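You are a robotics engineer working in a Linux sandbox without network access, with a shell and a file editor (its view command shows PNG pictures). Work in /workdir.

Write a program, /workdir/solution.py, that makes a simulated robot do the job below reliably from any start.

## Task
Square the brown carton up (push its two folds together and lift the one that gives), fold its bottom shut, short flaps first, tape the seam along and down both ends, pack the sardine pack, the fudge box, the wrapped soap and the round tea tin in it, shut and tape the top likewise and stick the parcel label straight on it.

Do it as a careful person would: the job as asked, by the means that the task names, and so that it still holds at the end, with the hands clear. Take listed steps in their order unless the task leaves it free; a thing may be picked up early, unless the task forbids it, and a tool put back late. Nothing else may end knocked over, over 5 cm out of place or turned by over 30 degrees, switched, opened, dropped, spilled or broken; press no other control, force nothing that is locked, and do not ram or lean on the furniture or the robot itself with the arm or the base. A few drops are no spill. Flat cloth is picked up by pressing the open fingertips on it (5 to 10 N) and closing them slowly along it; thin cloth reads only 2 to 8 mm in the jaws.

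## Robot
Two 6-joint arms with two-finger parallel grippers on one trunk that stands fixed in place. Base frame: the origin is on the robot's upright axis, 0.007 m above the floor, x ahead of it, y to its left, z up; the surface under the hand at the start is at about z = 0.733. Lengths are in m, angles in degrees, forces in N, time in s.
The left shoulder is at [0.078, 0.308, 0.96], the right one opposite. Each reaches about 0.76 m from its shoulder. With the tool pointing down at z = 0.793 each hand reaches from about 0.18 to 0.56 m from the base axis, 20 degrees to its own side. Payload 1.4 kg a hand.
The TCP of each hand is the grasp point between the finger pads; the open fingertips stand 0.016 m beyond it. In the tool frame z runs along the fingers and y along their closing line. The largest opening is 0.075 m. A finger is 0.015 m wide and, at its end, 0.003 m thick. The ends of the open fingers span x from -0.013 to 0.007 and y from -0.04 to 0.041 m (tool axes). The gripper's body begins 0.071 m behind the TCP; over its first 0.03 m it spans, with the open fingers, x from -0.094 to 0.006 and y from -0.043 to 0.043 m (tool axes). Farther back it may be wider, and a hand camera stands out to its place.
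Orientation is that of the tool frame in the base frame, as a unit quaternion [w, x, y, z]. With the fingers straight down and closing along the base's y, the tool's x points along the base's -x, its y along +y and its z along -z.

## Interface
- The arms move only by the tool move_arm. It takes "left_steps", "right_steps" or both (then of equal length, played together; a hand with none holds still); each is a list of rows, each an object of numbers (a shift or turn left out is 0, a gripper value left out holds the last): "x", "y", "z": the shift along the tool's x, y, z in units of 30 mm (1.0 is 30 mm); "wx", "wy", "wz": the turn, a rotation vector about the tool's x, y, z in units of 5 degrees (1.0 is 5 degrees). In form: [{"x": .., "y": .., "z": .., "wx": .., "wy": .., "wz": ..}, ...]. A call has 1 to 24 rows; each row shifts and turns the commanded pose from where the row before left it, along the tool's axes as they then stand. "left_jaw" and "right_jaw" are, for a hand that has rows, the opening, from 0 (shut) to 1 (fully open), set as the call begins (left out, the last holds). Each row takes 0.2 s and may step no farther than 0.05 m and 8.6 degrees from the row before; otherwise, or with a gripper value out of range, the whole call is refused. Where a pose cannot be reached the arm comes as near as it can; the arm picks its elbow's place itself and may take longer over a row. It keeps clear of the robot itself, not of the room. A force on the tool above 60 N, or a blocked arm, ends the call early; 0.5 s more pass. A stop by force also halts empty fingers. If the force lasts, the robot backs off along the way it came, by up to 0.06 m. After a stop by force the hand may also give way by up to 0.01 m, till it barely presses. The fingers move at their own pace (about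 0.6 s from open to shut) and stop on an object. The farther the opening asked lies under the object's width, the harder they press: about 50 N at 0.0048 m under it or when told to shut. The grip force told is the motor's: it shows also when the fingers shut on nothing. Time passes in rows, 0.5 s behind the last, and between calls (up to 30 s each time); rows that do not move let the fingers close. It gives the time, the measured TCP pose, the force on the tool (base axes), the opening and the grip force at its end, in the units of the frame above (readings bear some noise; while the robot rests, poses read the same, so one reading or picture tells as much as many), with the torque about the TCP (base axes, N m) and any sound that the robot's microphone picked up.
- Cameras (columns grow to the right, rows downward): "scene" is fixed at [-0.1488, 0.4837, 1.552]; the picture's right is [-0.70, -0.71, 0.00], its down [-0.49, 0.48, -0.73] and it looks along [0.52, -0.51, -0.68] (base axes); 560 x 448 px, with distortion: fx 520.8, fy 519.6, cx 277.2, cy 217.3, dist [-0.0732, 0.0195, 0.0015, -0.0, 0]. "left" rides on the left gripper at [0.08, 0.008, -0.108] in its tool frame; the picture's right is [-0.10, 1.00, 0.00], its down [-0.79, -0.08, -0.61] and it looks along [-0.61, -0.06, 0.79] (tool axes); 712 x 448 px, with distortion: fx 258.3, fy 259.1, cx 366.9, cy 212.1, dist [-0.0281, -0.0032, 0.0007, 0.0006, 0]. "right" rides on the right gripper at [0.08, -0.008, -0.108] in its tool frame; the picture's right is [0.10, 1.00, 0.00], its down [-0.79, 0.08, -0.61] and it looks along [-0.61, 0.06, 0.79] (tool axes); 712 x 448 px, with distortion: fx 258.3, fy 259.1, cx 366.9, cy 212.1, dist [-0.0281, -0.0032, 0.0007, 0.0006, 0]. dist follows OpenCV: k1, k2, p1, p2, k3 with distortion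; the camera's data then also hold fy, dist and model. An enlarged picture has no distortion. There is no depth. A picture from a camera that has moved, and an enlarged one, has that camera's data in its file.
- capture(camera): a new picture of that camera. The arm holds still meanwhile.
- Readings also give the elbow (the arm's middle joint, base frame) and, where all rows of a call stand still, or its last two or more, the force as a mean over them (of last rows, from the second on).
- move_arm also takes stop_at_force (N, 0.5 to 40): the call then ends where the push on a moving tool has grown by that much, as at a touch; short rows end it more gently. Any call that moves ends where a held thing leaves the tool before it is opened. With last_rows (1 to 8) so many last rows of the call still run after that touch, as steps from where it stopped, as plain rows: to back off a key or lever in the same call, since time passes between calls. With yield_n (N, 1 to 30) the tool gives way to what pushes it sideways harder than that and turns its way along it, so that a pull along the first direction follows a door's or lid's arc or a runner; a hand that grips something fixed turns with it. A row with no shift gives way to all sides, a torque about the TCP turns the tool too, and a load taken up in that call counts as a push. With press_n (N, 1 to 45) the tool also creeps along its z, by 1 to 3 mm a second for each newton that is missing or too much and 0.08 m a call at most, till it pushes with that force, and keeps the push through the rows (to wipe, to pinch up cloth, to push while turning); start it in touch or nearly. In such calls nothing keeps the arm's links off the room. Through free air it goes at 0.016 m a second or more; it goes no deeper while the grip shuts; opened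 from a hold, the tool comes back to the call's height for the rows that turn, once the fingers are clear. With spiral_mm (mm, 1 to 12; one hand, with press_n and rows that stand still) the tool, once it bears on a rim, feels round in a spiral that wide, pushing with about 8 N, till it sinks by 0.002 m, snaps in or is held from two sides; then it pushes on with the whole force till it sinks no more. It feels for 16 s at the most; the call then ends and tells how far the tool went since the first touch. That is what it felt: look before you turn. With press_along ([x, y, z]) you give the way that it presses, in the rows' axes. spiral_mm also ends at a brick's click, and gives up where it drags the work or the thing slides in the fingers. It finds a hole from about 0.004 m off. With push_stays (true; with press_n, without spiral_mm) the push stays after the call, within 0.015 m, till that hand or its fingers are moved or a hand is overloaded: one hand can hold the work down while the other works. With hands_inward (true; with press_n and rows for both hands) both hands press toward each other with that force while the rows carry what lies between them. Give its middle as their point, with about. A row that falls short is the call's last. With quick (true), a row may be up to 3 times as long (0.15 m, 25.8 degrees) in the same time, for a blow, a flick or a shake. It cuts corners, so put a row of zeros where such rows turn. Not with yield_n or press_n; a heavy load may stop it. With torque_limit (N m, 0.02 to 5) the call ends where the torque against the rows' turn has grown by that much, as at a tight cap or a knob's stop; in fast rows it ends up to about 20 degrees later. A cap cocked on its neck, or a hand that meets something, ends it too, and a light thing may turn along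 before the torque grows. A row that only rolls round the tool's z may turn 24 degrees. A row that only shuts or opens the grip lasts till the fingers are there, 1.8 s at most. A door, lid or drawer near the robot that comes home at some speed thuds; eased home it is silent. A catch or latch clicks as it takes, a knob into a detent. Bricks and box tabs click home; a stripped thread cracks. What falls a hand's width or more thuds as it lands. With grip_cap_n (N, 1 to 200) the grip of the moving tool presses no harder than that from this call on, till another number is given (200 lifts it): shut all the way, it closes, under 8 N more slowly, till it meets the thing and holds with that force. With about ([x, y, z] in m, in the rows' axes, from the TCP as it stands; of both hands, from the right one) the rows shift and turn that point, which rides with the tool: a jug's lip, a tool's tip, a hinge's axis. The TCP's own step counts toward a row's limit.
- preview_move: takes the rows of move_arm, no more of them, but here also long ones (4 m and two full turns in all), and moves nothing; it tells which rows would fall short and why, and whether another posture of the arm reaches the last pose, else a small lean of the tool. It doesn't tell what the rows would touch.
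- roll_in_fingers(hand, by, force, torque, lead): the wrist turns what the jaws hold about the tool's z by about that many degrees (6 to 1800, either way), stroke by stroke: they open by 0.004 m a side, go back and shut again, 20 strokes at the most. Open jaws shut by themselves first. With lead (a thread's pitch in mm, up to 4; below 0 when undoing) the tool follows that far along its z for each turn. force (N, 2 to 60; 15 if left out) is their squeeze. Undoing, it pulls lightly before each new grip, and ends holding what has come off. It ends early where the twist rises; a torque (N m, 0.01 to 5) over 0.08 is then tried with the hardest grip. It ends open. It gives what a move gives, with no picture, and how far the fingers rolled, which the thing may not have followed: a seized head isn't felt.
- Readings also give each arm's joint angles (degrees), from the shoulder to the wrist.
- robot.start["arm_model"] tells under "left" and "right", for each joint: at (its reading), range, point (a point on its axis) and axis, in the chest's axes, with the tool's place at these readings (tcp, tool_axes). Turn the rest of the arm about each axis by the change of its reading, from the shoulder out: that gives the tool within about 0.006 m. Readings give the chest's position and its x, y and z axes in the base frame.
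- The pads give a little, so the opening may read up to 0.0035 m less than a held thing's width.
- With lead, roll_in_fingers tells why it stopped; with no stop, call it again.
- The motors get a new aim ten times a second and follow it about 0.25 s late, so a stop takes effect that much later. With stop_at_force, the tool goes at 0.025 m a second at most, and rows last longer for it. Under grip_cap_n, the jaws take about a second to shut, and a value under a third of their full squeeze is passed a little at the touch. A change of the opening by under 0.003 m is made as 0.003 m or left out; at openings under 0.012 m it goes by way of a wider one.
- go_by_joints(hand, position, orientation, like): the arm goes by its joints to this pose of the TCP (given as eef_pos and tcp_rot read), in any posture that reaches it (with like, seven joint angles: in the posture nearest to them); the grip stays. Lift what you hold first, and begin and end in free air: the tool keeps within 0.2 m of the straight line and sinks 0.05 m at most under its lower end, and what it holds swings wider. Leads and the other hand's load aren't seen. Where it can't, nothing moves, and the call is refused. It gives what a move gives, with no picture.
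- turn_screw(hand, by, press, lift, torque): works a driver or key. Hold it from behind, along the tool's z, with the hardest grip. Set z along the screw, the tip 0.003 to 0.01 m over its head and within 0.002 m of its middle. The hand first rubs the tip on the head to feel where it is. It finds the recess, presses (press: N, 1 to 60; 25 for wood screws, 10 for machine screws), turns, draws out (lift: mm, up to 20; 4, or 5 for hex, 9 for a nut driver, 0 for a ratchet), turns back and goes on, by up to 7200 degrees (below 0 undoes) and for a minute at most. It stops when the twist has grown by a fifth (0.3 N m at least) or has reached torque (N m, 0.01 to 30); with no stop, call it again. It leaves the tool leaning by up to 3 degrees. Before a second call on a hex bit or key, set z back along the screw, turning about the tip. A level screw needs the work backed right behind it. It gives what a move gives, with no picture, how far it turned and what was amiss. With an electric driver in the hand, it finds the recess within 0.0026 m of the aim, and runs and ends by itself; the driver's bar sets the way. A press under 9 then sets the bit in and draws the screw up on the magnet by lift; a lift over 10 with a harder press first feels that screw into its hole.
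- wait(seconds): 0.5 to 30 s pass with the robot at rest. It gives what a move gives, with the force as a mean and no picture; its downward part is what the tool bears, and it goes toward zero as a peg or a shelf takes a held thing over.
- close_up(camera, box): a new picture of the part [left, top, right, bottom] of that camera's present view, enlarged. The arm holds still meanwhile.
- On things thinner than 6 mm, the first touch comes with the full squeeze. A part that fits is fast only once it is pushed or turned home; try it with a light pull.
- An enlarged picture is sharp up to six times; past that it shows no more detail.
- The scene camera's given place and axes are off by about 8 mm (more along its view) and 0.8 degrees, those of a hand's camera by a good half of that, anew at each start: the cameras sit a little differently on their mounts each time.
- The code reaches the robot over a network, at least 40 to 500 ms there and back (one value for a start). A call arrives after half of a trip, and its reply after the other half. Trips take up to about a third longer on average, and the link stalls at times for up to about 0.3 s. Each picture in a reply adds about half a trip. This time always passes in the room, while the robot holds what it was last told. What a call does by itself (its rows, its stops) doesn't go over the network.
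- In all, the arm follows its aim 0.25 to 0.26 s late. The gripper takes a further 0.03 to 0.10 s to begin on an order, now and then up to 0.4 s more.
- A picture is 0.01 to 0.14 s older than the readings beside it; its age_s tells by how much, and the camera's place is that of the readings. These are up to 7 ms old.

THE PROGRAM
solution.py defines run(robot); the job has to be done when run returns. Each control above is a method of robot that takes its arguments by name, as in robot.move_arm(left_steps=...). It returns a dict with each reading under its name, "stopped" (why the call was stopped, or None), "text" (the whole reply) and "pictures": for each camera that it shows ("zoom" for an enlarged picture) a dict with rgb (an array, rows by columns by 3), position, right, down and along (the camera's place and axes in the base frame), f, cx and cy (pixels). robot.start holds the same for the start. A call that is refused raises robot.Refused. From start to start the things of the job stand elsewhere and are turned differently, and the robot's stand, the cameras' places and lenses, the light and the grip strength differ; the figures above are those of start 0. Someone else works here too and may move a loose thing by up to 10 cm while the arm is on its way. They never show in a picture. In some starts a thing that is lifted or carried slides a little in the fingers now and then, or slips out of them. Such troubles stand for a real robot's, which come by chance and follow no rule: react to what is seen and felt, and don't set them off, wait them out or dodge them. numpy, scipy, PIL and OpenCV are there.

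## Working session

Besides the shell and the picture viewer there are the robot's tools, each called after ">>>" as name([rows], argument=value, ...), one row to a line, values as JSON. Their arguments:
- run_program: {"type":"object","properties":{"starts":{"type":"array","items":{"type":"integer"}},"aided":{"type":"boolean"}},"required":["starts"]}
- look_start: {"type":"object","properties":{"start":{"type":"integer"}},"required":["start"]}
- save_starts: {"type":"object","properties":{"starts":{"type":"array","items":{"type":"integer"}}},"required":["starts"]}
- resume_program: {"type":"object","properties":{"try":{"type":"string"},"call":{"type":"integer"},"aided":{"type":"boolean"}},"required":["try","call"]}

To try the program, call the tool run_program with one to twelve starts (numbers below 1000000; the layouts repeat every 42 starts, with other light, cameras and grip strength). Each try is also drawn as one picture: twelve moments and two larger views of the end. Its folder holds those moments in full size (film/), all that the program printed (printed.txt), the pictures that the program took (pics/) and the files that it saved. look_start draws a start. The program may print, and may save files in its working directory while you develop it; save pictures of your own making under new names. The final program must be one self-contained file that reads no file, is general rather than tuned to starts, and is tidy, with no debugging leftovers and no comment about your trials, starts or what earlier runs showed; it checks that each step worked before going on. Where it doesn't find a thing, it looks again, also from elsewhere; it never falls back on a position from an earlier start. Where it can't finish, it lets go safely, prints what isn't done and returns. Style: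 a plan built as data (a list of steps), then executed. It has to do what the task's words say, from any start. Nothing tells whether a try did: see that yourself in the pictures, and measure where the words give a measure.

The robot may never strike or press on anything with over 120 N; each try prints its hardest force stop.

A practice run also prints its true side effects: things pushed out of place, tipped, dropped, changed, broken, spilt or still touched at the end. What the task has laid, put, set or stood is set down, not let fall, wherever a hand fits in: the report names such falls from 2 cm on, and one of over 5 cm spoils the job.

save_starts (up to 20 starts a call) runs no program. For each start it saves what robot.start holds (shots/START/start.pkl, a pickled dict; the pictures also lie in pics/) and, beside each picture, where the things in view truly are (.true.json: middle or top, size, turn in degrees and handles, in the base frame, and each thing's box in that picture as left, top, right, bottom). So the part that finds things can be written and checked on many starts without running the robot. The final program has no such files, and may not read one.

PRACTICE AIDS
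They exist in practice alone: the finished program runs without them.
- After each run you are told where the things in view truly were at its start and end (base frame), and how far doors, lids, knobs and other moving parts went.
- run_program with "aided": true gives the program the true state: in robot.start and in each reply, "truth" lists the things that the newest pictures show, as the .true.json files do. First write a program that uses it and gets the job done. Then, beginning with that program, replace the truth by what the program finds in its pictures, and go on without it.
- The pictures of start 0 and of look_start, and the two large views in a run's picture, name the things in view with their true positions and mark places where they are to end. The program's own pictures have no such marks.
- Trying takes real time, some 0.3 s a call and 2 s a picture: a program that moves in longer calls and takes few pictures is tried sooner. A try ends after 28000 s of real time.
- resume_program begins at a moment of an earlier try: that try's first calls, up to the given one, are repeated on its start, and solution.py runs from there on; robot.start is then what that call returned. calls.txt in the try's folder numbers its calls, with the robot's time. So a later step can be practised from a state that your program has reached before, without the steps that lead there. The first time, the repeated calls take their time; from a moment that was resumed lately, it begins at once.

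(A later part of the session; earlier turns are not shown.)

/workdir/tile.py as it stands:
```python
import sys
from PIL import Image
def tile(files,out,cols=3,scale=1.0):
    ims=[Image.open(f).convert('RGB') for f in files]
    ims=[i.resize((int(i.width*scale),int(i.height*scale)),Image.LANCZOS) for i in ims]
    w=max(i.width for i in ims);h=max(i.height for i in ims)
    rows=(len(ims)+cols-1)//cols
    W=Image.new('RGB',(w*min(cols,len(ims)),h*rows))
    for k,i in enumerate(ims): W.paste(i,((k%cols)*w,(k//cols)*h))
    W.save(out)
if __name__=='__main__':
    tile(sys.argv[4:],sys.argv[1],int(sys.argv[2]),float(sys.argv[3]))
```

```bash
cd /workdir; cat p/models.py p/rig.py
```

```text
from sight import *

# ---------------------------------------------------------------- the things' shapes

# A thing's form is the list of values that its shape takes besides its pose.
Thing = namedtuple("Thing", "pose form", defaults=((),))

# The carton's frame rides on its front wall: origin in the middle of the squared carton, x along the seam,
# z towards its top. Its form is the corner's angle and those of its eight flaps, inward from straight.
LENGTH, WIDTH, HEIGHT, FLAP, CARD = 0.244, 0.174, 0.101, 0.085, 0.004
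WALLS = ("left", "back", "right", "front")
SHORT, LONG = WALLS[::2], WALLS[1::2]
ENDS = {"top": 1, "bottom": -1}
HINGES = ["corner"] + [(wall, end) for end in ENDS for wall in WALLS]

# Colour, usual half sizes and number of sides.
GOODS = {"sardine pack": ("yellow", (0.052, 0.028, 0.0135), 4), "fudge box": ("purple", (0.05, 0.024, 0.018), 4),
         "wrapped soap": ("pink", (0.0385, 0.0245, 0.014), 4), "tea tin": ("green", (0.0255, 0.0255, 0.0195), 24)}

# The tape gun's frame: origin in the roller, x away from the handle, y towards the roll.
ROLL, HANDLE, GUN_MIDDLE, ROLLER = np.array([-0.1073, 0.0578, 0.002]), np.array([-0.23, 0.031, 0]), np.array([-0.115, 0.045, 0]), 0.013

# The label's frame: x from its free end towards the feeder's back.
LABEL, FEEDER_HEIGHT = (0.057, 0.038, 0.0003), 0.0745


def carton_plates(carton):
    """Walls and flaps, each with x along the crease, y outward and z away from the middle or the crease."""
    B, form = carton
    turns = rot(Z, np.array([-form[0], 0, 180 - form[0], 180]))
    along, across = (LENGTH - CARD) * X / 2, (WIDTH - CARD) * turns[2, :, 0] / 2
    walls = B @ pose(np.array([along, across, -along, -across]) + across - (WIDTH - CARD) * Y / 2, turns) @ pose(CARD / 2 * Y)
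    halves, rims = np.tile([WIDTH - CARD, LENGTH - CARD], 2) / 2, np.tile([HEIGHT / 2 - 0.0035, HEIGHT / 2], 2)
    plates = {wall: Solid(W, (half, CARD / 2, rim), "card") for wall, W, half, rim in zip(WALLS, walls, halves, rims)}
    for (end, s), angles in zip(ENDS.items(), np.reshape(form[1:], (2, 4))):
        poses = walls @ np.diag([s, 1, s, 1]) @ pose(rims[:, None] * Z, rot(X, angles)) @ pose(FLAP / 2 * Z)
        plates.update({(wall, end): Solid(F, (half - 0.002, CARD / 2, FLAP / 2), "card") for wall, F, half in zip(WALLS, poses, halves)})
    return plates


def angle(carton, hinge):
    return carton.form[HINGES.index(hinge)]


def bent(carton, angles):
    """The carton with other angles at some hinges."""
    return carton._replace(form=np.array([angles.get(hinge, now) for hinge, now in zip(HINGES, carton.form)], float))


def shape(name, thing):
    """The solids that make up a thing."""
    if name == "carton":
        return list(carton_plates(thing).values())
    if name in GOODS:
        colour, half, sides = GOODS[name]
        return [Solid(thing.pose @ pose((thing.form[0] - 1) * half[2] * Z), np.multiply(half, thing.form[0]), colour, sides)]
    return moved(thing.pose, {
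        "tape gun": [Solid(pose(ROLL), (0.053, 0.053, 0.024), "orange", 24), Solid(pose(ROLL), (0.0355, 0.0355, 0.026), "blue", 24),
                     Solid(pose(HANDLE), (0.0635, 0.011, 0.014), "blue"), Solid(pose([-0.022, 0.008, 0]), (0.035, 0.018, 0.027))],
        "feeder": [Solid(pose(), LABEL, "white"), Solid(pose([0.0305, 0, -0.038]), (0.053, 0.059, 0.0365), "dark")],
        "label": [Solid(pose(), LABEL, "white")],
        "leaflet": [Solid(turn(Y, 29.5) @ pose(0.152 * Z), (0.001, 0.212, 0.152), "white"),
                    Solid(turn(Y, 29.5) @ pose([0.045, 0, 0.14]), (0.04, 0.19, 0.13))]}[name])


def stances(name, table):
    """The ways in which a thing may lie on the table, at the base frame's axis."""
    if name == "carton":
        return [Thing(pose((table + (WIDTH + CARD) / 2) * Z, rot(X, 90)), np.array([2.0] + [0] * 8))]
    if name in GOODS:
        half = GOODS[name][1]
        return [Thing(pose((table + half[k]) * Z, R), np.ones(1)) for k, R in ((2, np.eye(3)), (1, rot(X, 90)), (0, rot(Y, 90)))]
    return [Thing(pose((table + {"tape gun": 0.029, "feeder": FEEDER_HEIGHT, "leaflet": 0}[name]) * Z))]


Sighting = namedtuple("Sighting", "thing score spread fit")


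def refit(name, views, thing, blockers=(), shift=0.015, twist=6.0, lift=0.001, tilt=0.2, form=None, **options):
    """Fit a thing to the views, starting from where it is thought to be."""
    def placed(v):
        return Thing(pose(thing.pose[:3, 3] + v[:3], expm(np.radians(v[3:6])) @ thing.pose[:3, :3]), v[6:])

    form = np.full(len(thing.form), 0.05) if form is None else form
    spacing = {"carton": 0.012, "leaflet": 0.025}.get(name, 0.006)
    result = fit(views, lambda v: shape(name, placed(v)), np.r_[np.zeros(6), thing.form],
                 np.r_[shift, shift, lift, tilt, tilt, twist, form], blockers, spacing, **options)
    found = placed(result.values)
    score = result.match * min(1, result.count / 30) * min(1, coverage(views, result.eyes, shape(name, found), blockers) / 0.7)
    return Sighting(found, score, result.spread, result)


def search(name, views, ways, area, blockers=(), **options):
    """The best sighting of a thing anywhere in the area."""
    yaws = np.arange(0, 180, 15) if name in GOODS else np.arange(-60, 61, 8) if name == "leaflet" else np.arange(0, 360, 10)
    found = []
    for rank, way in enumerate(ways):
        for place in likely_places(views, shape(name, way), area, yaws, 2 if rank else 4):
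            seen = refit(name, views, way._replace(pose=place @ way.pose), blockers, **{"twist": 10, **options})
            found.append((seen.score - 0.08 * (rank > 0), seen))
    return max(found, key=lambda f: f[0])[1]
from models import *

# ---------------------------------------------------------------- driving the robot

CAMERAS = SIDES + ("scene",)
OPEN = 0.075

# The trim holds, for each arm, the offsets of its joints and of its camera, and then that of the scene camera.
TRIM_SPREAD = np.r_[np.tile([0.012] * 3 + [0.03] * 3 + [0.005] * 3 + [0.009] * 3, 2), 0.008, 0.008, 0.014, [0.014] * 3]
TRIM_AT = {"left": 0, "right": 12, "scene": 24}

# What a hand carries: balls that cover it, its weight and where that acts, and the point that it works with.
Load = namedtuple("Load", "balls weight middle point", defaults=(np.zeros((0, 4)), 0.0, TIP, TIP))
Shot = namedtuple("Shot", "camera picture joints openings")


class Failed(Exception):
    """Something did not go as it should; the step may be tried again."""


def trimmed_eye(shot, trim):
    at = TRIM_AT[shot.camera]
    if shot.camera == "scene":
        return pose(shot.picture["position"], axes(shot.picture["along"], shot.picture["right"])) @ nudge(trim[..., at:at + 6])
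    return forward(shot.camera, shot.joints[shot.camera] + trim[..., at:at + 6]) @ MOUNT[shot.camera] @ nudge(trim[..., at + 6:at + 12])


def trim_effect(shot, trim):
    """How each value of the trim nudges the shot's camera."""
    return offset(trimmed_eye(shot, trim), trimmed_eye(shot, trim + 1e-4 * np.eye(30))).T / 1e-4


class Rig:
    """The robot with true poses in and out: it makes up for joint offsets, friction and softness."""

    def __init__(self, robot):
        self.robot, self.reply, self.sounds = robot, robot.start, ""
        self.scene = robot.start["pictures"]["scene"]
        self.trim, self.trim_doubt = np.zeros(30), np.diag(TRIM_SPREAD ** 2)
        self.greys = {camera: [] for camera in CAMERAS}
        self.load = {side: Load() for side in SIDES}
        self.restart()

    def restart(self):
        """Take the measured poses as the commanded ones."""
        self.sent = {side: pose(self.reply[side + "_eef_pos"], Rotation.from_quat(np.roll(self.reply[side + "_tcp_rot"], -1)).as_matrix())
                     for side in SIDES}
        self.aim = {side: self.joints(side) for side in SIDES}
        self.drag, self.bias = ({side: np.zeros(6) for side in SIDES} for _ in range(2))
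        self.push = {side: np.zeros(3) for side in SIDES}

    def call(self, control, **arguments):
        try:
            reply = getattr(self.robot, control)(**arguments)
        except self.robot.Refused as refusal:
            raise Failed(f"{control} was refused: {refusal}") from refusal
        peek("call", self, control, reply)  #D
        if "left_eef_pos" in reply:
            self.reply = reply
        self.sounds += " ".join(line for line in reply["text"].split("\n") if "heard" in line)
        return reply

    def offsets(self, side):
        return self.trim[TRIM_AT[side]:][:6]

    def joints(self, side):
        return joints_from_reading(side, self.reply[side + "_joint angles"]) + self.offsets(side)

    def hand(self, side):
        return forward(side, self.joints(side))

    def point(self, side):
        """Where the fingertips, or the working point of what they hold, are."""
        return apply(self.hand(side), self.load[side].point)

    def lag(self, side):
        """From the working point to where it should be."""
        return apply(forward(side, self.aim[side]), self.load[side].point) - self.point(side)

    def opening(self, side):
        return self.reply[side + "_grip_width"]

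    def give(self, side, q, force):
        """How far the joints yield under the hand's load and this push."""
        load = self.load[side]
        torque = np.einsum("...ij,...i", jacobian(side, q, load.point)[..., :3, :], force) + load.weight * jacobian(side, q, load.middle)[..., 2, :]
        return torque / STIFFNESS

    def effort(self, side):
        """The force that the working point exerts, as the joints' yielding shows it."""
        q = self.joints(side)
        strain = inverse(side, self.sent[side])[0] + self.offsets(side) - q - self.give(side, q, np.zeros(3))
        return np.linalg.lstsq(jacobian(side, q, self.load[side].point)[:3].T / (STIFFNESS * FRICTION)[:, None], strain / FRICTION, rcond=None)[0]

    def play(self, paths, push=None, jaws=None, **options):
        """Take the arms through joint vectors, one a row, while their pushes change to the given ones."""
        commands = {}
        for side, path in paths.items():
            leads = []
            for step in np.diff([self.aim[side], *path], axis=0):
                self.drag[side] = self.drag[side] + (FRICTION * np.sign(step) - self.drag[side]) * (1 - np.exp(-np.abs(step) / FRICTION / 1.5))
                leads.append(self.drag[side] + self.bias[side] - self.offsets(side))
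            forces = np.linspace(self.push[side], (push or {}).get(side, np.zeros(3)), len(path) + 1)[1:]
            least = np.maximum(LOW[side], np.radians([-180, -90, -74, -90, -86, -120]))
            wanted = np.clip(path + np.array(leads) + self.give(side, path, forces), least + 0.02, HIGH[side] - [0.02, 0.02, 0.02, 0.02, 0.05, 0.02])
            commands[side] = np.vstack([inverse(side, self.sent[side])[0], wanted])
            self.aim[side], self.push[side] = path[-1], forces[-1]
        steps = [gap(P[:-1], P[1:]) for side, Q in commands.items() for P in [forward(side, Q)]]
        parts = np.max([np.maximum(far / 0.046, turned / 8) for far, turned in steps], 0).astype(int) + 1
        poses = {side: forward(side, np.concatenate([np.linspace(a, b, n + 1)[1:] for a, b, n in zip(Q, Q[1:], parts)]))
                 for side, Q in commands.items()}
        options.update({side + "_jaw": float(np.clip(width / OPEN, 0, 1)) for side, width in (jaws or {}).items()})
        for first in range(0, parts.sum(), 24):
            for side, P in poses.items():
                P = np.array([self.sent[side], *P[first:first + 24]])
                rows = offset(P[:-1], P[1:]) / np.repeat([0.03, math.radians(5)], 3)
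                options[side + "_steps"] = [dict(zip(("x", "y", "z", "wx", "wy", "wz"), row)) for row in rows.tolist()]
                self.sent[side] = P[-1]
            reply = self.call("move_arm", **options)
            if reply["stopped"] or "out of reach" in reply["text"]:
                self.restart()
                raise Failed(reply["stopped"] or "a pose was out of reach")

    def move(self, goals, speed=0.12, rest=0, **options):
        """Move hands in straight lines to a pose each, or through equally many."""
        ways = {side: np.array([forward(side, self.aim[side]), *np.reshape(goal, (-1, 4, 4))]) for side, goal in goals.items()}
        steps = [gap(P[:-1], P[1:]) for P in ways.values()]
        parts = np.max([np.maximum(far, turned / 250) / (0.2 * speed) for far, turned in steps], 0).astype(int) + 1
        paths = {}
        for side, P in ways.items():
            poses = np.concatenate([blend(A, B, np.linspace(0, 1, n + 1)[1:]) for A, B, n in zip(P, P[1:], parts)] + [P[-1:]] * rest)
            paths[side], margin = inverse(side, poses)
            if margin.min() < -8:
                raise Failed(f"the {side} arm cannot go that way")
        self.play(paths, **options)

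    def creep(self, goals, within=0.003, tries=3, most=12.0, loose=None, **options):
        """Move, then make up for what the hands lack, but not along the loose ways or beyond a force. True if they got there."""
        for _ in range(tries):
            self.move(goals, **options)
            goals, worst = {side: forward(side, self.aim[side]) for side in goals}, 0
            for side, goal in goals.items():
                ways = np.reshape((loose or {}).get(side, []), (-1, 3))
                goal = pose(-ways.T @ ways @ self.lag(side)) @ goal
                far, turned = gap(goal @ pose(self.load[side].point), self.hand(side) @ pose(self.load[side].point))
                worst = max(worst, far, 0.0012 * turned)
                strain = np.linalg.norm(self.effort(side) - self.push[side]) / most
                self.bias[side] = (self.bias[side] + np.clip(inverse(side, goal)[0] - self.joints(side), -0.15, 0.15)) / max(1, strain)
            if worst < within:
                return True
        return False

    def grip(self, side, width, **options):
        """Set the jaws and give the opening that they come to."""
        self.play({side: np.array([self.aim[side]] * 3)}, self.push, {side: width}, **options)
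        return self.opening(side)

    def wait(self, seconds):
        self.call("wait", seconds=seconds)

    def snapshot(self, camera, picture):
        return Shot(camera, picture, {side: self.joints(side) - self.offsets(side) for side in SIDES}, {side: self.opening(side) for side in SIDES})

    def shoot(self, camera, around=None):
        """A new picture; the scene camera's is enlarged to the points given."""
        if around is not None and camera == "scene":
            size = np.array(self.scene["rgb"].shape[1::-1])
            local = apply(inv(trimmed_eye(self.snapshot(camera, self.scene), self.trim)), around)
            pixels = local[:, :2] / local[:, 2:] * self.scene["f"] + [self.scene["cx"], self.scene["cy"]]
            half = size * np.clip((0.5 * np.ptp(pixels, axis=0) + 25) / size, 0.1, 0.5).max()
            middle = np.clip((pixels.min(0) + pixels.max(0)) / 2, half, size - half)
            box = np.r_[middle - half, middle + half].astype(int).tolist()
            return self.snapshot(camera, self.call("close_up", camera=camera, box=box)["pictures"]["zoom"])
        return self.snapshot(camera, self.call("capture", camera=camera)["pictures"][camera])

    def view(self, shot):
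        effect, camera = trim_effect(shot, self.trim), shot.camera
        play = np.repeat([0.0004, 0.0004] if camera == "scene" else [0.0015, 0.005], 3)
        lumps = [lump for side in SIDES for lump in arm_lumps(side, shot.joints[side] + self.offsets(side), shot.openings[side], side == camera)]
        return View(shot.picture, trimmed_eye(shot, self.trim), np.linalg.cholesky(effect @ self.trim_doubt @ effect.T + np.diag(play ** 2)),
                    lumps, np.median(self.greys[camera], 0) if self.greys[camera] else None)
```

```bash
cd /workdir; cat p/planner.py p/survey.py p/harness.py p/trace_dev.py
```

```text
from rig import *

# ---------------------------------------------------------------- planning moves

# One moment of a move: a pose for each candidate, the jaws' opening, the solids to keep off,
# those that the fingertips may touch, balls that cover what is held, and the other arm's joints.
Stage = namedtuple("Stage", "poses opening solids touched held other", defaults=((), np.zeros((0, 4)), None))
Choice = namedtuple("Choice", "cost side poses index")


def tool_turns():
    """An even spread of tool orientations, from level to straight down."""
    n = np.arange(160) + 0.5
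    z = 0.05 - 1.05 * n / len(n)
    ways = np.c_[np.sqrt(1 - z * z) * np.cos(2.39996 * n), np.sqrt(1 - z * z) * np.sin(2.39996 * n), z]
    return (axes(ways, X)[:, None] @ rot(Z, np.arange(0, 360, 20))).reshape(-1, 3, 3)


ANY_TURN = tool_turns()


def tip_at(point, R):
    """Tool poses that put the fingertips at the point."""
    return pose(point - R @ TIP, R)


def balls_round(solids, frame):
    """Balls that roughly cover solids, in the given frame."""
    balls = []
    for solid in moved(inv(frame), solids):
        r = max(min(solid.half), 0.008)
        inside = np.maximum(np.array(solid.half) - r, 0) * (1 if solid.sides == 4 else 0.8)
        centres = grid(*[np.linspace(-h, h, int(2 * h / (r + 0.025)) + 2) if h > 0.005 else [0] for h in inside])
        balls.append(np.c_[apply(solid.pose, centres), np.full(len(centres), r)])
    return np.concatenate(balls)


def viewpoints(side, target, distances, elevations):
    """Tool poses whose camera sees the target just beyond the fingertips."""
    far, around, down, roll = grid(distances, range(0, 360, 15), elevations, range(0, 360, 20)).T
    looking = rot(Z, around) @ rot(Y, down + 90)
    return pose(target - far[:, None] * looking[:, :, 2], looking @ rot(Z, roll) @ rot(X, -18)) @ inv(MOUNT[side])


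def cheapest(choices):
    return min(choices, key=lambda choice: choice[0])


class Planner(Rig):
    """Knows where the things are, and finds postures and ways that keep off them."""

    def __init__(self, robot):
        super().__init__(robot)
        self.table, self.things = 0.74, {}

    def solids(self, *but):
        return [solid for name, thing in self.things.items() if name not in but for solid in shape(name, thing)]

    def cramp(self, side, Q, stage, room=None):
        """How much each joint vector lacks of its clearance: 0 for nothing, 1 at a touch."""
        hand = np.vstack(hand_parts(stage.opening) + [stage.held])
        centres, radii = arm_balls(side, Q, hand)
        behind = np.ones(len(radii))
        behind[:len(hand)] = np.r_[TIP[2] - hand[:len(hand) - len(stage.held), 2], np.full(len(stage.held), 0.009)]
        want = np.clip(0.3 * behind, 0.004, 0.022) if room is None else np.full(len(radii), room)
        firm = (behind > 0.01) | (room is not None)
        lack = ((1 - (centres[..., 2] - radii - self.table - 1.5 * (room or 0)) / want) * firm).max(-1)
        flat = centres.reshape(-1, len(radii), 3)
        middles = flat.mean(0)
        sweep = np.linalg.norm(flat - middles, axis=2).max(0) + radii + want
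        for solids, counted in ((list(stage.solids) + TRUNK, True), (stage.touched, firm)):
            for solid in solids:
                near = np.flatnonzero((distance(middles, solid) < sweep) & counted)
                if len(near):
                    lack = np.maximum(lack, (1 - (distance(centres[..., near, :], solid) - radii[near]) / want[near]).max(-1))
        big = np.flatnonzero((radii > 0.0075) | (behind < 0.005))
        own = big[big < len(hand)]
        upper = carry(link_frames(side, Q)[1], np.outer([0, 0.06, 0.12, 0.18], [0, 0, 1, 0]))
        pole = SHOULDER[side] + np.outer([-0.09, -0.04, 0.02], Z)
        for others, size in ((upper, 0.045), (pole, 0.062)):
            apart = np.linalg.norm(centres[..., own, None, :] - others[..., None, :, :], axis=-1).min(-1) - radii[own] - size
            lack = np.maximum(lack, 1.5 - apart.min(-1) / 0.03)
        if stage.other is not None:
            other = OTHER[side]
            others, sizes = arm_balls(other, stage.other, np.vstack(hand_parts(self.opening(other)) + [self.load[other].balls]))
            mine = centres[..., big, :]
            apart = np.sqrt(np.maximum((mine ** 2).sum(-1)[..., None] + (others ** 2).sum(-1) - 2 * mine @ others.T, 0))
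            lack = np.maximum(lack, 1 - ((apart - sizes).min(-1) - radii[big]).min(-1) / 0.03)
        return np.maximum(lack, 0)

    def choose(self, side, stages, prefer=0.0, stay=0.01, many=300):
        """The candidate that is best within reach and clear of things at all stages."""
        poses = np.array(np.broadcast_arrays(*[np.reshape(stage.poses, (-1, 4, 4)) for stage in stages]))
        Q, margin = inverse(side, poses)
        margin = np.minimum(margin, 84 - np.degrees(np.abs(Q[..., 4]))).min(0)
        cost = prefer + 2 * np.maximum(0, 1 - margin / 20) ** 2 + 10 * (margin < 2) + stay * ((Q[0] - self.aim[side]) ** 2).sum(-1)
        cost = cost + 10 * (np.abs(np.diff(Q, axis=0)) > 2).any((0, 2))
        order, best = np.argsort(cost), Choice(np.inf, side, None, 0)
        for first in range(0, min(len(order), 4 * many), many):
            batch = order[first:first + many]
            if cost[batch[0]] + 0.3 > best.cost:
                break
            lack = np.array([self.cramp(side, q[batch], stage) for q, stage in zip(Q, stages)])
            total = cost[batch] + 4 * lack.max(0) ** 2
            n = batch[total.argmin()]
            if total.min() < best.cost:  #D
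                self.why = (side, round(total.min(), 2), "margin", round(margin[n]), "lack", lack[:, total.argmin()].round(1), "q", np.degrees(Q[0, n]).round())  #D
            best = cheapest([best, Choice(total.min(), side, poses[:, n], n)])
        return best

    def route(self, side, goal, stage):
        """Joint vectors, a row apart, along a smooth way to the goal that keeps off everything."""
        start, chance = self.aim[side], np.random.default_rng(int(10 * self.reply["time"]))

        def ways(bows, count):
            u = (0.5 - 0.5 * np.cos(np.linspace(0, math.pi, count)))[:, None]
            return start + u * (goal - start) + np.hstack([9 * u * (1 - u) ** 3, 16 * (u - u * u) ** 2, 9 * u ** 3 * (1 - u)]) @ bows

        ends = self.cramp(side, np.array([start, goal]), stage, 0.03)
        places = forward(side, np.array([start, goal]))[:, :3, 3]

        def costs(bows):
            Q = ways(bows, 26)[:, 1:-1]
            away = np.linalg.norm(forward(side, Q)[..., None, :3, 3] - places, axis=-1)
            lack = np.maximum(self.cramp(side, Q, stage, 0.03) - (ends * np.clip(1.1 - away / 0.15, 0, 1)).max(-1), 0)
            low = np.minimum(np.maximum(LOW[side] + 0.1, [-3, -1.3, -1.2, -3, -1.3, -3]), np.minimum(start, goal))
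            high = np.maximum(np.minimum(HIGH[side] - 0.1, [3, 3, 3, 3, 1.3, 3]), np.maximum(start, goal))
            beyond = np.maximum(0, np.maximum(low - Q, Q - high)).sum((1, 2))
            length = np.linalg.norm(np.diff(Q, axis=1) * [1, 1, 1, 0.5, 0.5, 0.3], axis=2).sum(1)
            return 5 * (lack ** 2).sum(1) + 20 * beyond, length, lack.max(1)

        raised = np.array([[0, -0.3, 0, 0.3, 0, 0], [0, 0, -0.3, 0.3, 0, 0], [0, -0.3, -0.1, 0, 0, 0], [0, -0.3, 0.15, 0, 0, 0]])
        bows = np.concatenate([np.zeros((1, 3, 6))] + [raised[:, None] * np.array(shares)[:, None] * size for size in (0.4, 1, 1.8)
                                                       for shares in ((1, 0, 0), (0, 0, 1), (0.8, 0, 0.8))])
        for width in (0.3, 0.2, 0.4, 0.15, 0.3, 0.1, 0.15, 0.07, 0.05, 0.03):
            harm, length, worst = costs(bows)
            order = np.argsort(harm + length)
            best = bows[order[0]]
            if harm[order[0]] < 0.1:
                break
            noise = chance.normal(size=(50, 3, 6)) * width * chance.uniform(0.1, 1, (50, 3, 1))
            bows = np.concatenate([bows[order[:5]], bows[order[np.arange(50) % 5]] * chance.uniform(0.8, 1.1, (50, 1, 1)) + noise])
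        if harm[order[0]] > 0.3:  #D
            log("   route", side, "harm", harm[order[0]], "worst", worst[order[0]], "ends", ends, "length", length[order[0]])  #D
        if worst[order[0]] > 0.9:
            raise Failed(f"the {side} arm has no free way")
        Q = ways(best, 100)
        far, turned = gap(forward(side, Q[:-1]), forward(side, Q[1:]))
        rows = np.r_[0, np.cumsum(np.max([far / 0.04, turned / 7, np.abs(np.diff(Q, axis=0)).max(1) / 0.17], 0))]
        at = np.linspace(0, rows[-1], int(rows[-1]) + 2)[1:]
        return np.transpose([np.interp(np.r_[at[:-1], rows[-1] - min(0.3, 0.3 * rows[-1]), rows[-1]], rows, column) for column in Q.T])

    def go(self, side, goal, opening=None, but=()):
        """Take a hand through free air to a pose."""
        widest = max(self.opening(side), opening or 0)
        stage = Stage(goal, widest, self.solids(*but), (), self.load[side].balls, self.joints(OTHER[side]))
        self.bias[side] = np.zeros(6)
        self.play({side: self.route(side, inverse(side, goal)[0], stage)}, jaws=None if opening is None else {side: opening})

    def lookout(self, side, target, far=0.42, aside=0.3):
        """Take a hand out of the other's way, to where its camera sees the target."""
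        poses = viewpoints(side, target, far * np.array([0.85, 1, 1.15, 1.3]), (35, 45, 55, 65, 75))
        eyes = (poses @ MOUNT[side])[:, :3, 3] - target
        prefer = (30 * (np.linalg.norm(eyes, axis=1) - far) ** 2 + 4 * (unit(eyes)[:, 2] - 0.75) ** 2
                  + 60 * np.maximum(0, aside - SIGN[side] * (poses[:, 1, 3] - target[1])) ** 2
                  + 200 * np.maximum(0, self.table + 0.24 - poses[:, 2, 3]) ** 2 + 200 * np.maximum(0, 0.15 - poses[:, 0, 3]) ** 2)
        stage = Stage(poses, OPEN, self.solids(), other=self.joints(OTHER[side]))
        self.go(side, self.choose(side, [stage], prefer, 0.03).poses[0], OPEN)
from planner import *

# ---------------------------------------------------------------- finding the things

BENCH = (0.12, 0.92, -0.95, 0.6)
NAMES = ("carton", "leaflet", "feeder", "tape gun", *GOODS)
SEEN = 0.3


class Surveyor(Planner):
    """Finds the things, and uses the flat carton to true up the arms and the cameras."""

    def __init__(self, robot):
        super().__init__(robot)
        self.home, self.free = {}, None

    def blockers(self, *but):
        return TRUNK[:1] + self.solids(*but)

    def look(self, cameras=CAMERAS, around=None):
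        return [self.view(self.shoot(camera, around)) for camera in cameras]

    def calibration_poses(self, side, middle, count):
        """Postures that see the flat carton and between them tell most about the arm's trim."""
        poses = viewpoints(side, middle, (0.3, 0.38, 0.46), (40, 52, 64, 78))
        Q, margin = inverse(side, poses)
        Q = Q[(margin > 10) & (np.abs(Q[:, 4]) < 1.2) & (poses[:, 2, 3] > self.table + 0.16) & (poses[:, 0, 3] > 0.15)]
        Q = Q[self.cramp(side, Q, Stage(None, OPEN, self.solids(), other=self.joints(OTHER[side])), 0.05) == 0]
        Q = Q[::len(Q) // 150 + 1]
        effects = np.array([trim_effect(Shot(side, None, {side: q}, None), self.trim) / np.repeat([0.002, 0.006], 3)[:, None] for q in Q])
        known, chosen = np.diag(TRIM_SPREAD ** -2), []
        for _ in range(count if len(Q) else 0):
            options = known + np.swapaxes(effects, 1, 2) @ effects
            n = np.argmax(np.linalg.slogdet(options)[1])
            known, effects[n] = options[n], 0
            chosen.append(Q[n])
        return chosen

    def solve_trim(self, shots):
        """Set the trim, the flat carton's pose and the table's height so that the shots agree. Gives the share that do."""
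        carton, first_table = self.things["carton"], self.table
        for spans in ((45, 20, 12, 6, 4), (12, 6, 4)):
            solids, measures = shape("carton", carton), []
            for shot in shots:
                view = self.view(shot)
                view.doubt = np.linalg.cholesky(view.doubt @ view.doubt.T + np.diag(np.repeat([0.008, 0.02], 3) ** 2))
                result = fit([view], lambda _: solids, [0], [1], self.blockers("carton"), spans=spans)
                peek("fit", "carton", [view], result.eyes, solids, result.match) if len(spans) == 3 else None  #D
                if result.match > 0.55 and result.count > 50:
                    firmness = result.grasp[0] + np.linalg.inv(view.doubt @ view.doubt.T)
                    measures.append((shot, inv(carton.pose) @ result.eyes[0], np.linalg.inv(firmness) + np.diag(np.repeat([0.001, 0.003], 3) ** 2)))
            if len(measures) < len(shots) / 2:
                return 0.0
            scales = [np.linalg.inv(np.linalg.cholesky(doubt)) for _, _, doubt in measures]

            def placed(v):
                return pose(carton.pose[:3, 3] + v[30:33], rot(Z, v[33]) @ carton.pose[:3, :3])

            def misses(v):
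                rows = np.array([S @ offset(trimmed_eye(shot, v), placed(v) @ eye) for S, (shot, eye, _) in zip(scales, measures)])
                return np.r_[v[:30] / TRIM_SPREAD, (rows / (1 + (rows ** 2).sum(1, keepdims=True) / 12) ** 0.35).ravel()]

            solution = least_squares(misses, np.r_[self.trim, np.zeros(4)], x_scale=np.r_[TRIM_SPREAD, 0.01, 0.01, 0.01, 1], ftol=1e-3)
            self.trim, self.trim_doubt = solution.x[:30], np.linalg.inv(solution.jac[:, :30].T @ solution.jac[:, :30])
            self.table += solution.x[32]
            self.things["carton"] = carton = carton._replace(pose=placed(solution.x))
        self.things["leaflet"] = Thing(pose((self.table - first_table) * Z) @ self.things["leaflet"].pose)
        log("trim", mm(self.trim), "table", mm(self.table), "chi", (solution.fun[30:].reshape(-1, 6) ** 2).sum(1).round(), len(shots))  #D
        return ((solution.fun[30:].reshape(-1, 6) ** 2).sum(1) < 12).sum() / len(shots)

    def overview(self, attempt):
        """Raise both hands, look over the bench, and give the three shots."""
        target = np.array([0.45, (-0.2, -0.35, -0.05)[attempt % 3], self.table])
        for side in SIDES:
            self.lookout(side, target, 0.55, 0.25 - 0.1 * (attempt % 2))
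        shots = [self.shoot(camera) for camera in CAMERAS]
        for shot in shots:
            self.greys[shot.camera].append(View(shot.picture, pose(), None).grey)
        return shots

    def calibrate(self, attempt):
        self.trim, self.trim_doubt, self.things = np.zeros(30), np.diag(TRIM_SPREAD ** 2), {}
        shots = self.overview(attempt)
        views = [self.view(shot) for shot in shots]
        for name in NAMES[:2]:
            seen = search(name, views, stances(name, self.table), BENCH, self.blockers(), lift=0.008)
            peek("seen", self, name, views, seen)  #D
            if seen.score < SEEN:
                raise Failed(f"the {name} is not in sight")
            self.things[name] = seen.thing
        level = stances("carton", self.table)[0]
        B = self.things["carton"].pose
        self.things["carton"] = level._replace(pose=pose(B[:3, 3] * [1, 1, 0], rot(Z, heading(B[:3, 0]))) @ level.pose)
        around = corners(shape("carton", self.things["carton"]))
        shots.append(self.shoot("scene", around))
        for side in SIDES:
            rest = forward(side, self.aim[side])
            left = self.calibration_poses(side, around.mean(0), 8)
            while left:
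                q = left.pop(int(np.argmin(np.linalg.norm(left - self.aim[side], axis=1))))
                self.go(side, forward(side, q))
                shots.append(self.shoot(side))
                self.greys[side].append(View(shots[-1].picture, pose(), None).grey)
            self.go(side, rest)
        shots += [self.shoot("scene", around), self.shoot("left")]
        if self.solve_trim(shots) < 0.75:
            raise Failed("the pictures of the flat carton disagree")
        self.aim = {side: self.aim[side] + self.offsets(side) for side in SIDES}
        self.survey([self.view(shot) for shot in shots])

    def survey(self, views):
        """Find all the things, and take the part of the table that they span as the room to work in."""
        for name in NAMES[1:]:
            seen = search(name, views[:3] + views[4::3], stances(name, self.table), BENCH, self.blockers(name))
            seen = refit(name, views, seen.thing, self.blockers(name), spans=(12, 6, 4))
            peek("seen", self, name, views, seen)  #D
            self.things[name] = seen.thing if seen.score > SEEN else self.hunt(name)
        self.home = dict(self.things)
        feet = corners([solid for solid in self.solids() if solid.colour])
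        self.free = cv2.convexHull(feet[feet[:, 2] < self.table + 0.02, :2].astype(np.float32))[:, 0].astype(float)

    def hunt(self, name):
        """Look for a thing all over the bench, from one place after another."""
        for y in (0.1, -0.6, -0.25, 0.35):
            side = SIDES[y < 0]
            self.lookout(side, np.array([0.42, y, self.table]), 0.4, -1)
            views = self.look((side, "scene"))
            seen = search(name, views, stances(name, self.table), BENCH, self.blockers(name))
            peek("seen", self, name, views, seen)  #D
            if seen.score > SEEN:
                return seen.thing
        raise Failed(f"the {name} is nowhere in sight")
"""development harness: logging, truth comparison, overlays, checkpoints for resume"""
import os,glob,pickle,time,json,traceback
import trace_dev
from models import *
from PIL import Image
TRUE={'tape gun':'blue tape gun','tea tin':'round tea tin','feeder':'parcel label','label':'parcel label','leaflet':'carton leaflet'}
class H: n=0; T={}; job=None; t0=time.time(); c0=time.process_time(); k=0; pics=True; shots=[]
def write(s):
    with open('log.txt','a') as f: print(H.n,s,file=f)
def note(r):
    for t in r.get('truth',[]): H.T[t['name'].replace('brown carton ','')]=dict(t,n=H.n)
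def on_call(rig,name,r):
    H.n+=1; note(r)
    ex=[l[:150] for l in r['text'].split('\n') if l and not l.startswith(('time','stops so far','stopped in','left_','right_','chest','taken','heard')) and 'joints allow' not in l and 'times; it has' not in l]
    if (ex and name!='close_up') or r['stopped']: log('  call',name,r['stopped'],ex)
    for k,p in r.get('pictures',{}).items():
        with open(f'shot{H.n:03d}.pkl','wb') as f: pickle.dump(dict(pic=p,last={a:b for a,b in (r if 'left_eef_pos' in r else rig.reply).items() if a!='pictures'},T=H.T,trim=rig.trim),f)
def true_carton(T=None):
    T=T or H.T; ws=[(T[w+' wall']['n'],T[w+' wall']['now'] if w!='back' else 180-T[w+' wall']['now']) for w in ('left','right','back') if w+' wall' in T]
    if not ws: return None
    form=np.array([max(ws)[1]]+[T.get(f'{w} {e} flap',{'now':0})['now'] for w,e in HINGES[1:]]); A=[];B=[];n=[]
    for k,s in carton_plates(Thing(pose(),form)).items():
        name='brown carton' if k=='front' else k+' wall' if isinstance(k,str) else f'{k[0]} {k[1]} flap'
        if name in T: A.append(s.pose[:3,3]);B.append(T[name]['centre']);n.append(T[name]['n'])
    m=np.array(n)>=sorted(n)[-3]; A=np.array(A)[m];B=np.array(B)[m]
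    R=Rotation.align_vectors(B-B.mean(0),A-A.mean(0))[0].as_matrix()
    return Thing(pose(B.mean(0)-R@A.mean(0),R),form)
def true_thing(name):
    if name=='carton': return true_carton()
    t=H.T.get(TRUE.get(name,name))
    if t is None or name=='leaflet': return None
    T=pose(t['centre'],rot(Z,t['yaw']+90*(name in('feeder','label'))))
    return Thing(T@pose([.1405,-.0495,0]) if name=='tape gun' else T,[t['size'][0]/2/GOODS[name][1][0]] if name in GOODS else [])
def say_carton(c): B=c.pose; return (mm(B[:3,3]-[0,0,H.job.table]),'yaw',round(heading(B[:3,0])),'roll',round(math.degrees(math.atan2(B[2,1],B[2,2]))),'pitch',round(math.degrees(math.asin(B[2,0]))),'c',round(c.form[0]),'top',np.round(c.form[1:5]),'bot',np.round(c.form[5:]))
def truth(tag='',name='carton'):
    t=true_thing(name)
    if t is None: return log('   ',tag) if tag else None
    log('   ',tag,'TRUE',*(say_carton(t) if name=='carton' else (name,mm(t.pose[:3,3]-[0,0,H.job.table]),round(heading(t.pose[:3,0])),'tilt',H.T[TRUE.get(name,name)].get('tilt'))))
def draw(view,eye,solids):
    img=view.rgb.copy(); img[view.clear<0.5]=img[view.clear<0.5]*[1,1,0.8]+[0,0,35]
    P,o,w,inner=outline(view,eye,solids,TRUNK[:1],0.008)
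    for (u,v),i in zip(view.project(P,eye),inner): cv2.circle(img,(int(u*16),int(v*16)),12,(255,255,0) if i else (0,255,0),-1,cv2.LINE_AA,4)
    return img,len(P)
def on_fit(name,views,eyes,solids,score):
    if not H.pics: return
    I=[draw(v,e,solids) for v,e in zip(views,eyes)]
    if len(I)>3: I=sorted(I,key=lambda i:-i[1])[:3]
    h=max(i[0].shape[0] for i in I); img=np.hstack([np.pad(i[0],((0,h-i[0].shape[0]),(0,0),(0,0))) for i in I]); H.k+=1
    cv2.putText(img,f'{H.n} {name} {score:.2f}',(5,25),0,0.8,(255,255,255),2); Image.fromarray(img).save(f'o{H.n:03d}_{H.k:03d}_{name.replace(" ","")}.jpg',quality=90)
def on_seen(job,name,views,seen):
    on_fit(name,views,seen.fit.eyes,shape(name,seen.thing),seen.score); t=true_thing(name); s=seen.thing; e=()
    if t is not None:
        dy=wrap(heading(s.pose[:3,0])-heading(t.pose[:3,0]),180 if name in GOODS else 360)*(name!='tea tin')
        e=('ERR',mm(s.pose[:3,3]-t.pose[:3,3]),round(dy,1),np.round(np.array(s.form)-t.form,2 if name in GOODS else 0))
    log('  seen',name,'%.2f/%.2f'%(seen.score,seen.fit.match),seen.fit.count,*(say_carton(s) if name=='carton' else (mm(s.pose[:3,3]-[0,0,job.table]),round(heading(s.pose[:3,0])))),*e)
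def key(r): return '%s_%.1f_%s'%('k',r['time'],'_'.join('%.0f'%a for a in r['left_joint angles'][:2]+r['right_joint angles'][:2]))
def checkpoint(job,index,label=''):
    d={k:v for k,v in job.__dict__.items() if k!='robot'}; d['reply']={k:v for k,v in job.reply.items() if k!='pictures'}
    os.makedirs('/workdir/ck',exist_ok=True)
    with open(f'/workdir/ck/{key(job.reply)}.pkl','wb') as f: pickle.dump((d,index,H.n,H.T),f)
    with open(f'ck{index:02d}.pkl','wb') as f: pickle.dump((d,index,H.n,H.T),f)
    log('STEP',index,label,'| sim',round(job.reply['time']),'wall',round(time.time()-H.t0),'cpu',round(time.process_time()-H.c0))
def restore(job):
    H.job=job; trace_dev.hooks.update(log=write,call=on_call,fit=on_fit,seen=on_seen,truth=truth,checkpoint=checkpoint); r=job.robot.start; index=0
    if r['time']>0:
        d,index,H.n,H.T=pickle.load(open(f'/workdir/ck/{key(r)}.pkl','rb')); job.__dict__.update(d)
    note(r); log('begin',time.strftime('%X')); return index
"""development-only tracing (lines that use it end in #D and are stripped by build.py)"""
import numpy as np
np.set_printoptions(precision=3, suppress=True, linewidth=200)
hooks={}
def _f(a):
    if isinstance(a,(float,np.floating)): return '%.3g'%a
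    if isinstance(a,np.ndarray): return '['+' '.join('%.3g'%round(float(v),3) for v in a.ravel())+']'
    if isinstance(a,(list,tuple)): return '('+' '.join(_f(v) for v in a)+')'
    if isinstance(a,dict): return ' '.join(f'{k}:{_f(v)}' for k,v in a.items())
    return str(a)
def log(*a):
    s=' '.join(_f(v) for v in a)
    if 'log' in hooks: hooks['log'](s)
    else: print(s)
def mm(v): return (np.asarray(v,float)*1000).round()
def peek(what,*a,**k):
    if what in hooks: return hooks[what](*a,**k)
```

```bash
cd /workdir; cat t/s0.py t/common.py; cat L.sh; ls runs | tail -5; ls runs/022 | head -30
```

```text
from common import *
from survey import *
import os
st=pickle.load(open('/workdir/shots/9/start.pkl','rb'))
class Fake:
    start=st; Refused=KeyError
    def move_arm(s,**k):
        r=dict(j.reply,stopped=None,text='')
        for h in SIDES:
            q=np.degrees(j.aim[h]); g=-SIGN[h]; r[h+'_joint angles']=[g*q[0],q[1],0,q[2]+90,q[3],90-g*q[4],g*q[5]]
        print({a:len(b) for a,b in k.items() if 'steps' in a},[np.degrees(j.aim[h]).round() for h in SIDES]); return r
    def capture(s,camera,box=0): return dict(j.reply,text='',pictures=dict(st['pictures'],zoom=st['pictures'][camera]))
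    close_up=capture
j=Surveyor(Fake())
for n in (0,5,16):
    V=[]
    for f in ('s002_scene','s005_left','s006_right'):
        D=pickle.load(open(f'runs/022_start{n}/{f}.pkl','rb')); j.reply=D['last']; V.append(j.view(j.snapshot(f[5:],D['pic'])))
    for name in NAMES:
        t=time.time(); s=search(name,V,stances(name,.74),BENCH,TRUNK[:1],lift=.008); print(n,name,round(s.score,2),s.thing.pose[:3,3],round(heading(s.thing.pose[:3,0])),round(time.time()-t,1)); j.things[name]=s.thing
j.reply=st; t=time.time(); j.overview(0); print(time.time()-t); print(np.degrees(j.calibration_poses('left',np.array([.4,-.25,.74]),8)).round(),time.time()-t)
import sys,glob,pickle,time,json; sys.path.insert(0,'/workdir/p')
from models import *
from PIL import Image
np.set_printoptions(precision=4, suppress=True, linewidth=190)
def eye_of(p): return pose(p['position'],axes(p['along'],p['right']))
def draw(view,eye,solids,blockers=(),col=(0,255,0),img=None,spacing=0.006):
    img=view.rgb.copy() if img is None else img
    img[view.clear<0.5]=img[view.clear<0.5]*[1,1,0.6]+[0,0,70]
    P,o,w,inner=outline(view,eye,solids,list(blockers),spacing)
    for (u,v),i in zip(view.project(P,eye),inner): cv2.circle(img,(int(u*16),int(v*16)),12,(255,255,0) if i else col,-1,cv2.LINE_AA,4)
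    return img
def sheet(imgs,cols,scale=1,out='/workdir/v/a.png'):
    imgs=[cv2.resize(i,None,fx=scale,fy=scale,interpolation=cv2.INTER_AREA if scale<1 else cv2.INTER_CUBIC) for i in imgs]
    h=max(i.shape[0] for i in imgs); w=max(i.shape[1] for i in imgs); S=np.zeros((h*(-(-len(imgs)//cols)),w*cols,3),np.uint8)
    for n,i in enumerate(imgs): S[n//cols*h:n//cols*h+i.shape[0],n%cols*w:n%cols*w+i.shape[1]]=i
    Image.fromarray(S).save(out)
def text(img,s): cv2.putText(img,s,(5,25),0,0.8,(255,255,255),2); return img
def lumps_of(last,cam): return [l for k in SIDES for l in arm_lumps(k,joints_from_reading(k,last[k+'_joint angles']),last[k+'_grip_width'],k==cam)]
#!/bin/bash
# show log of the last run and tile its shots: L.sh cols scale pattern
R=$(ls -d /workdir/runs/* | sort -V | tail -1); echo $R; cat $R/log.txt 2>/dev/null | cut -c1-${W:-260}; tail -5 $R/printed.txt 2>/dev/null| cut -c1-300
rm -f /workdir/v/a.png; F=$(ls $R/s[0-9]*${3}*.png 2>/dev/null | sort -V)
[ -n "$F" ] && python3 /workdir/tile.py /workdir/v/a.png ${1:-3} ${2:-1} $F && echo $F | sed "s#$R/##g"
043_start9
044_start9
045_start11
045_start16
045_start9ls: cannot access 'runs/022': No such file or directory
```

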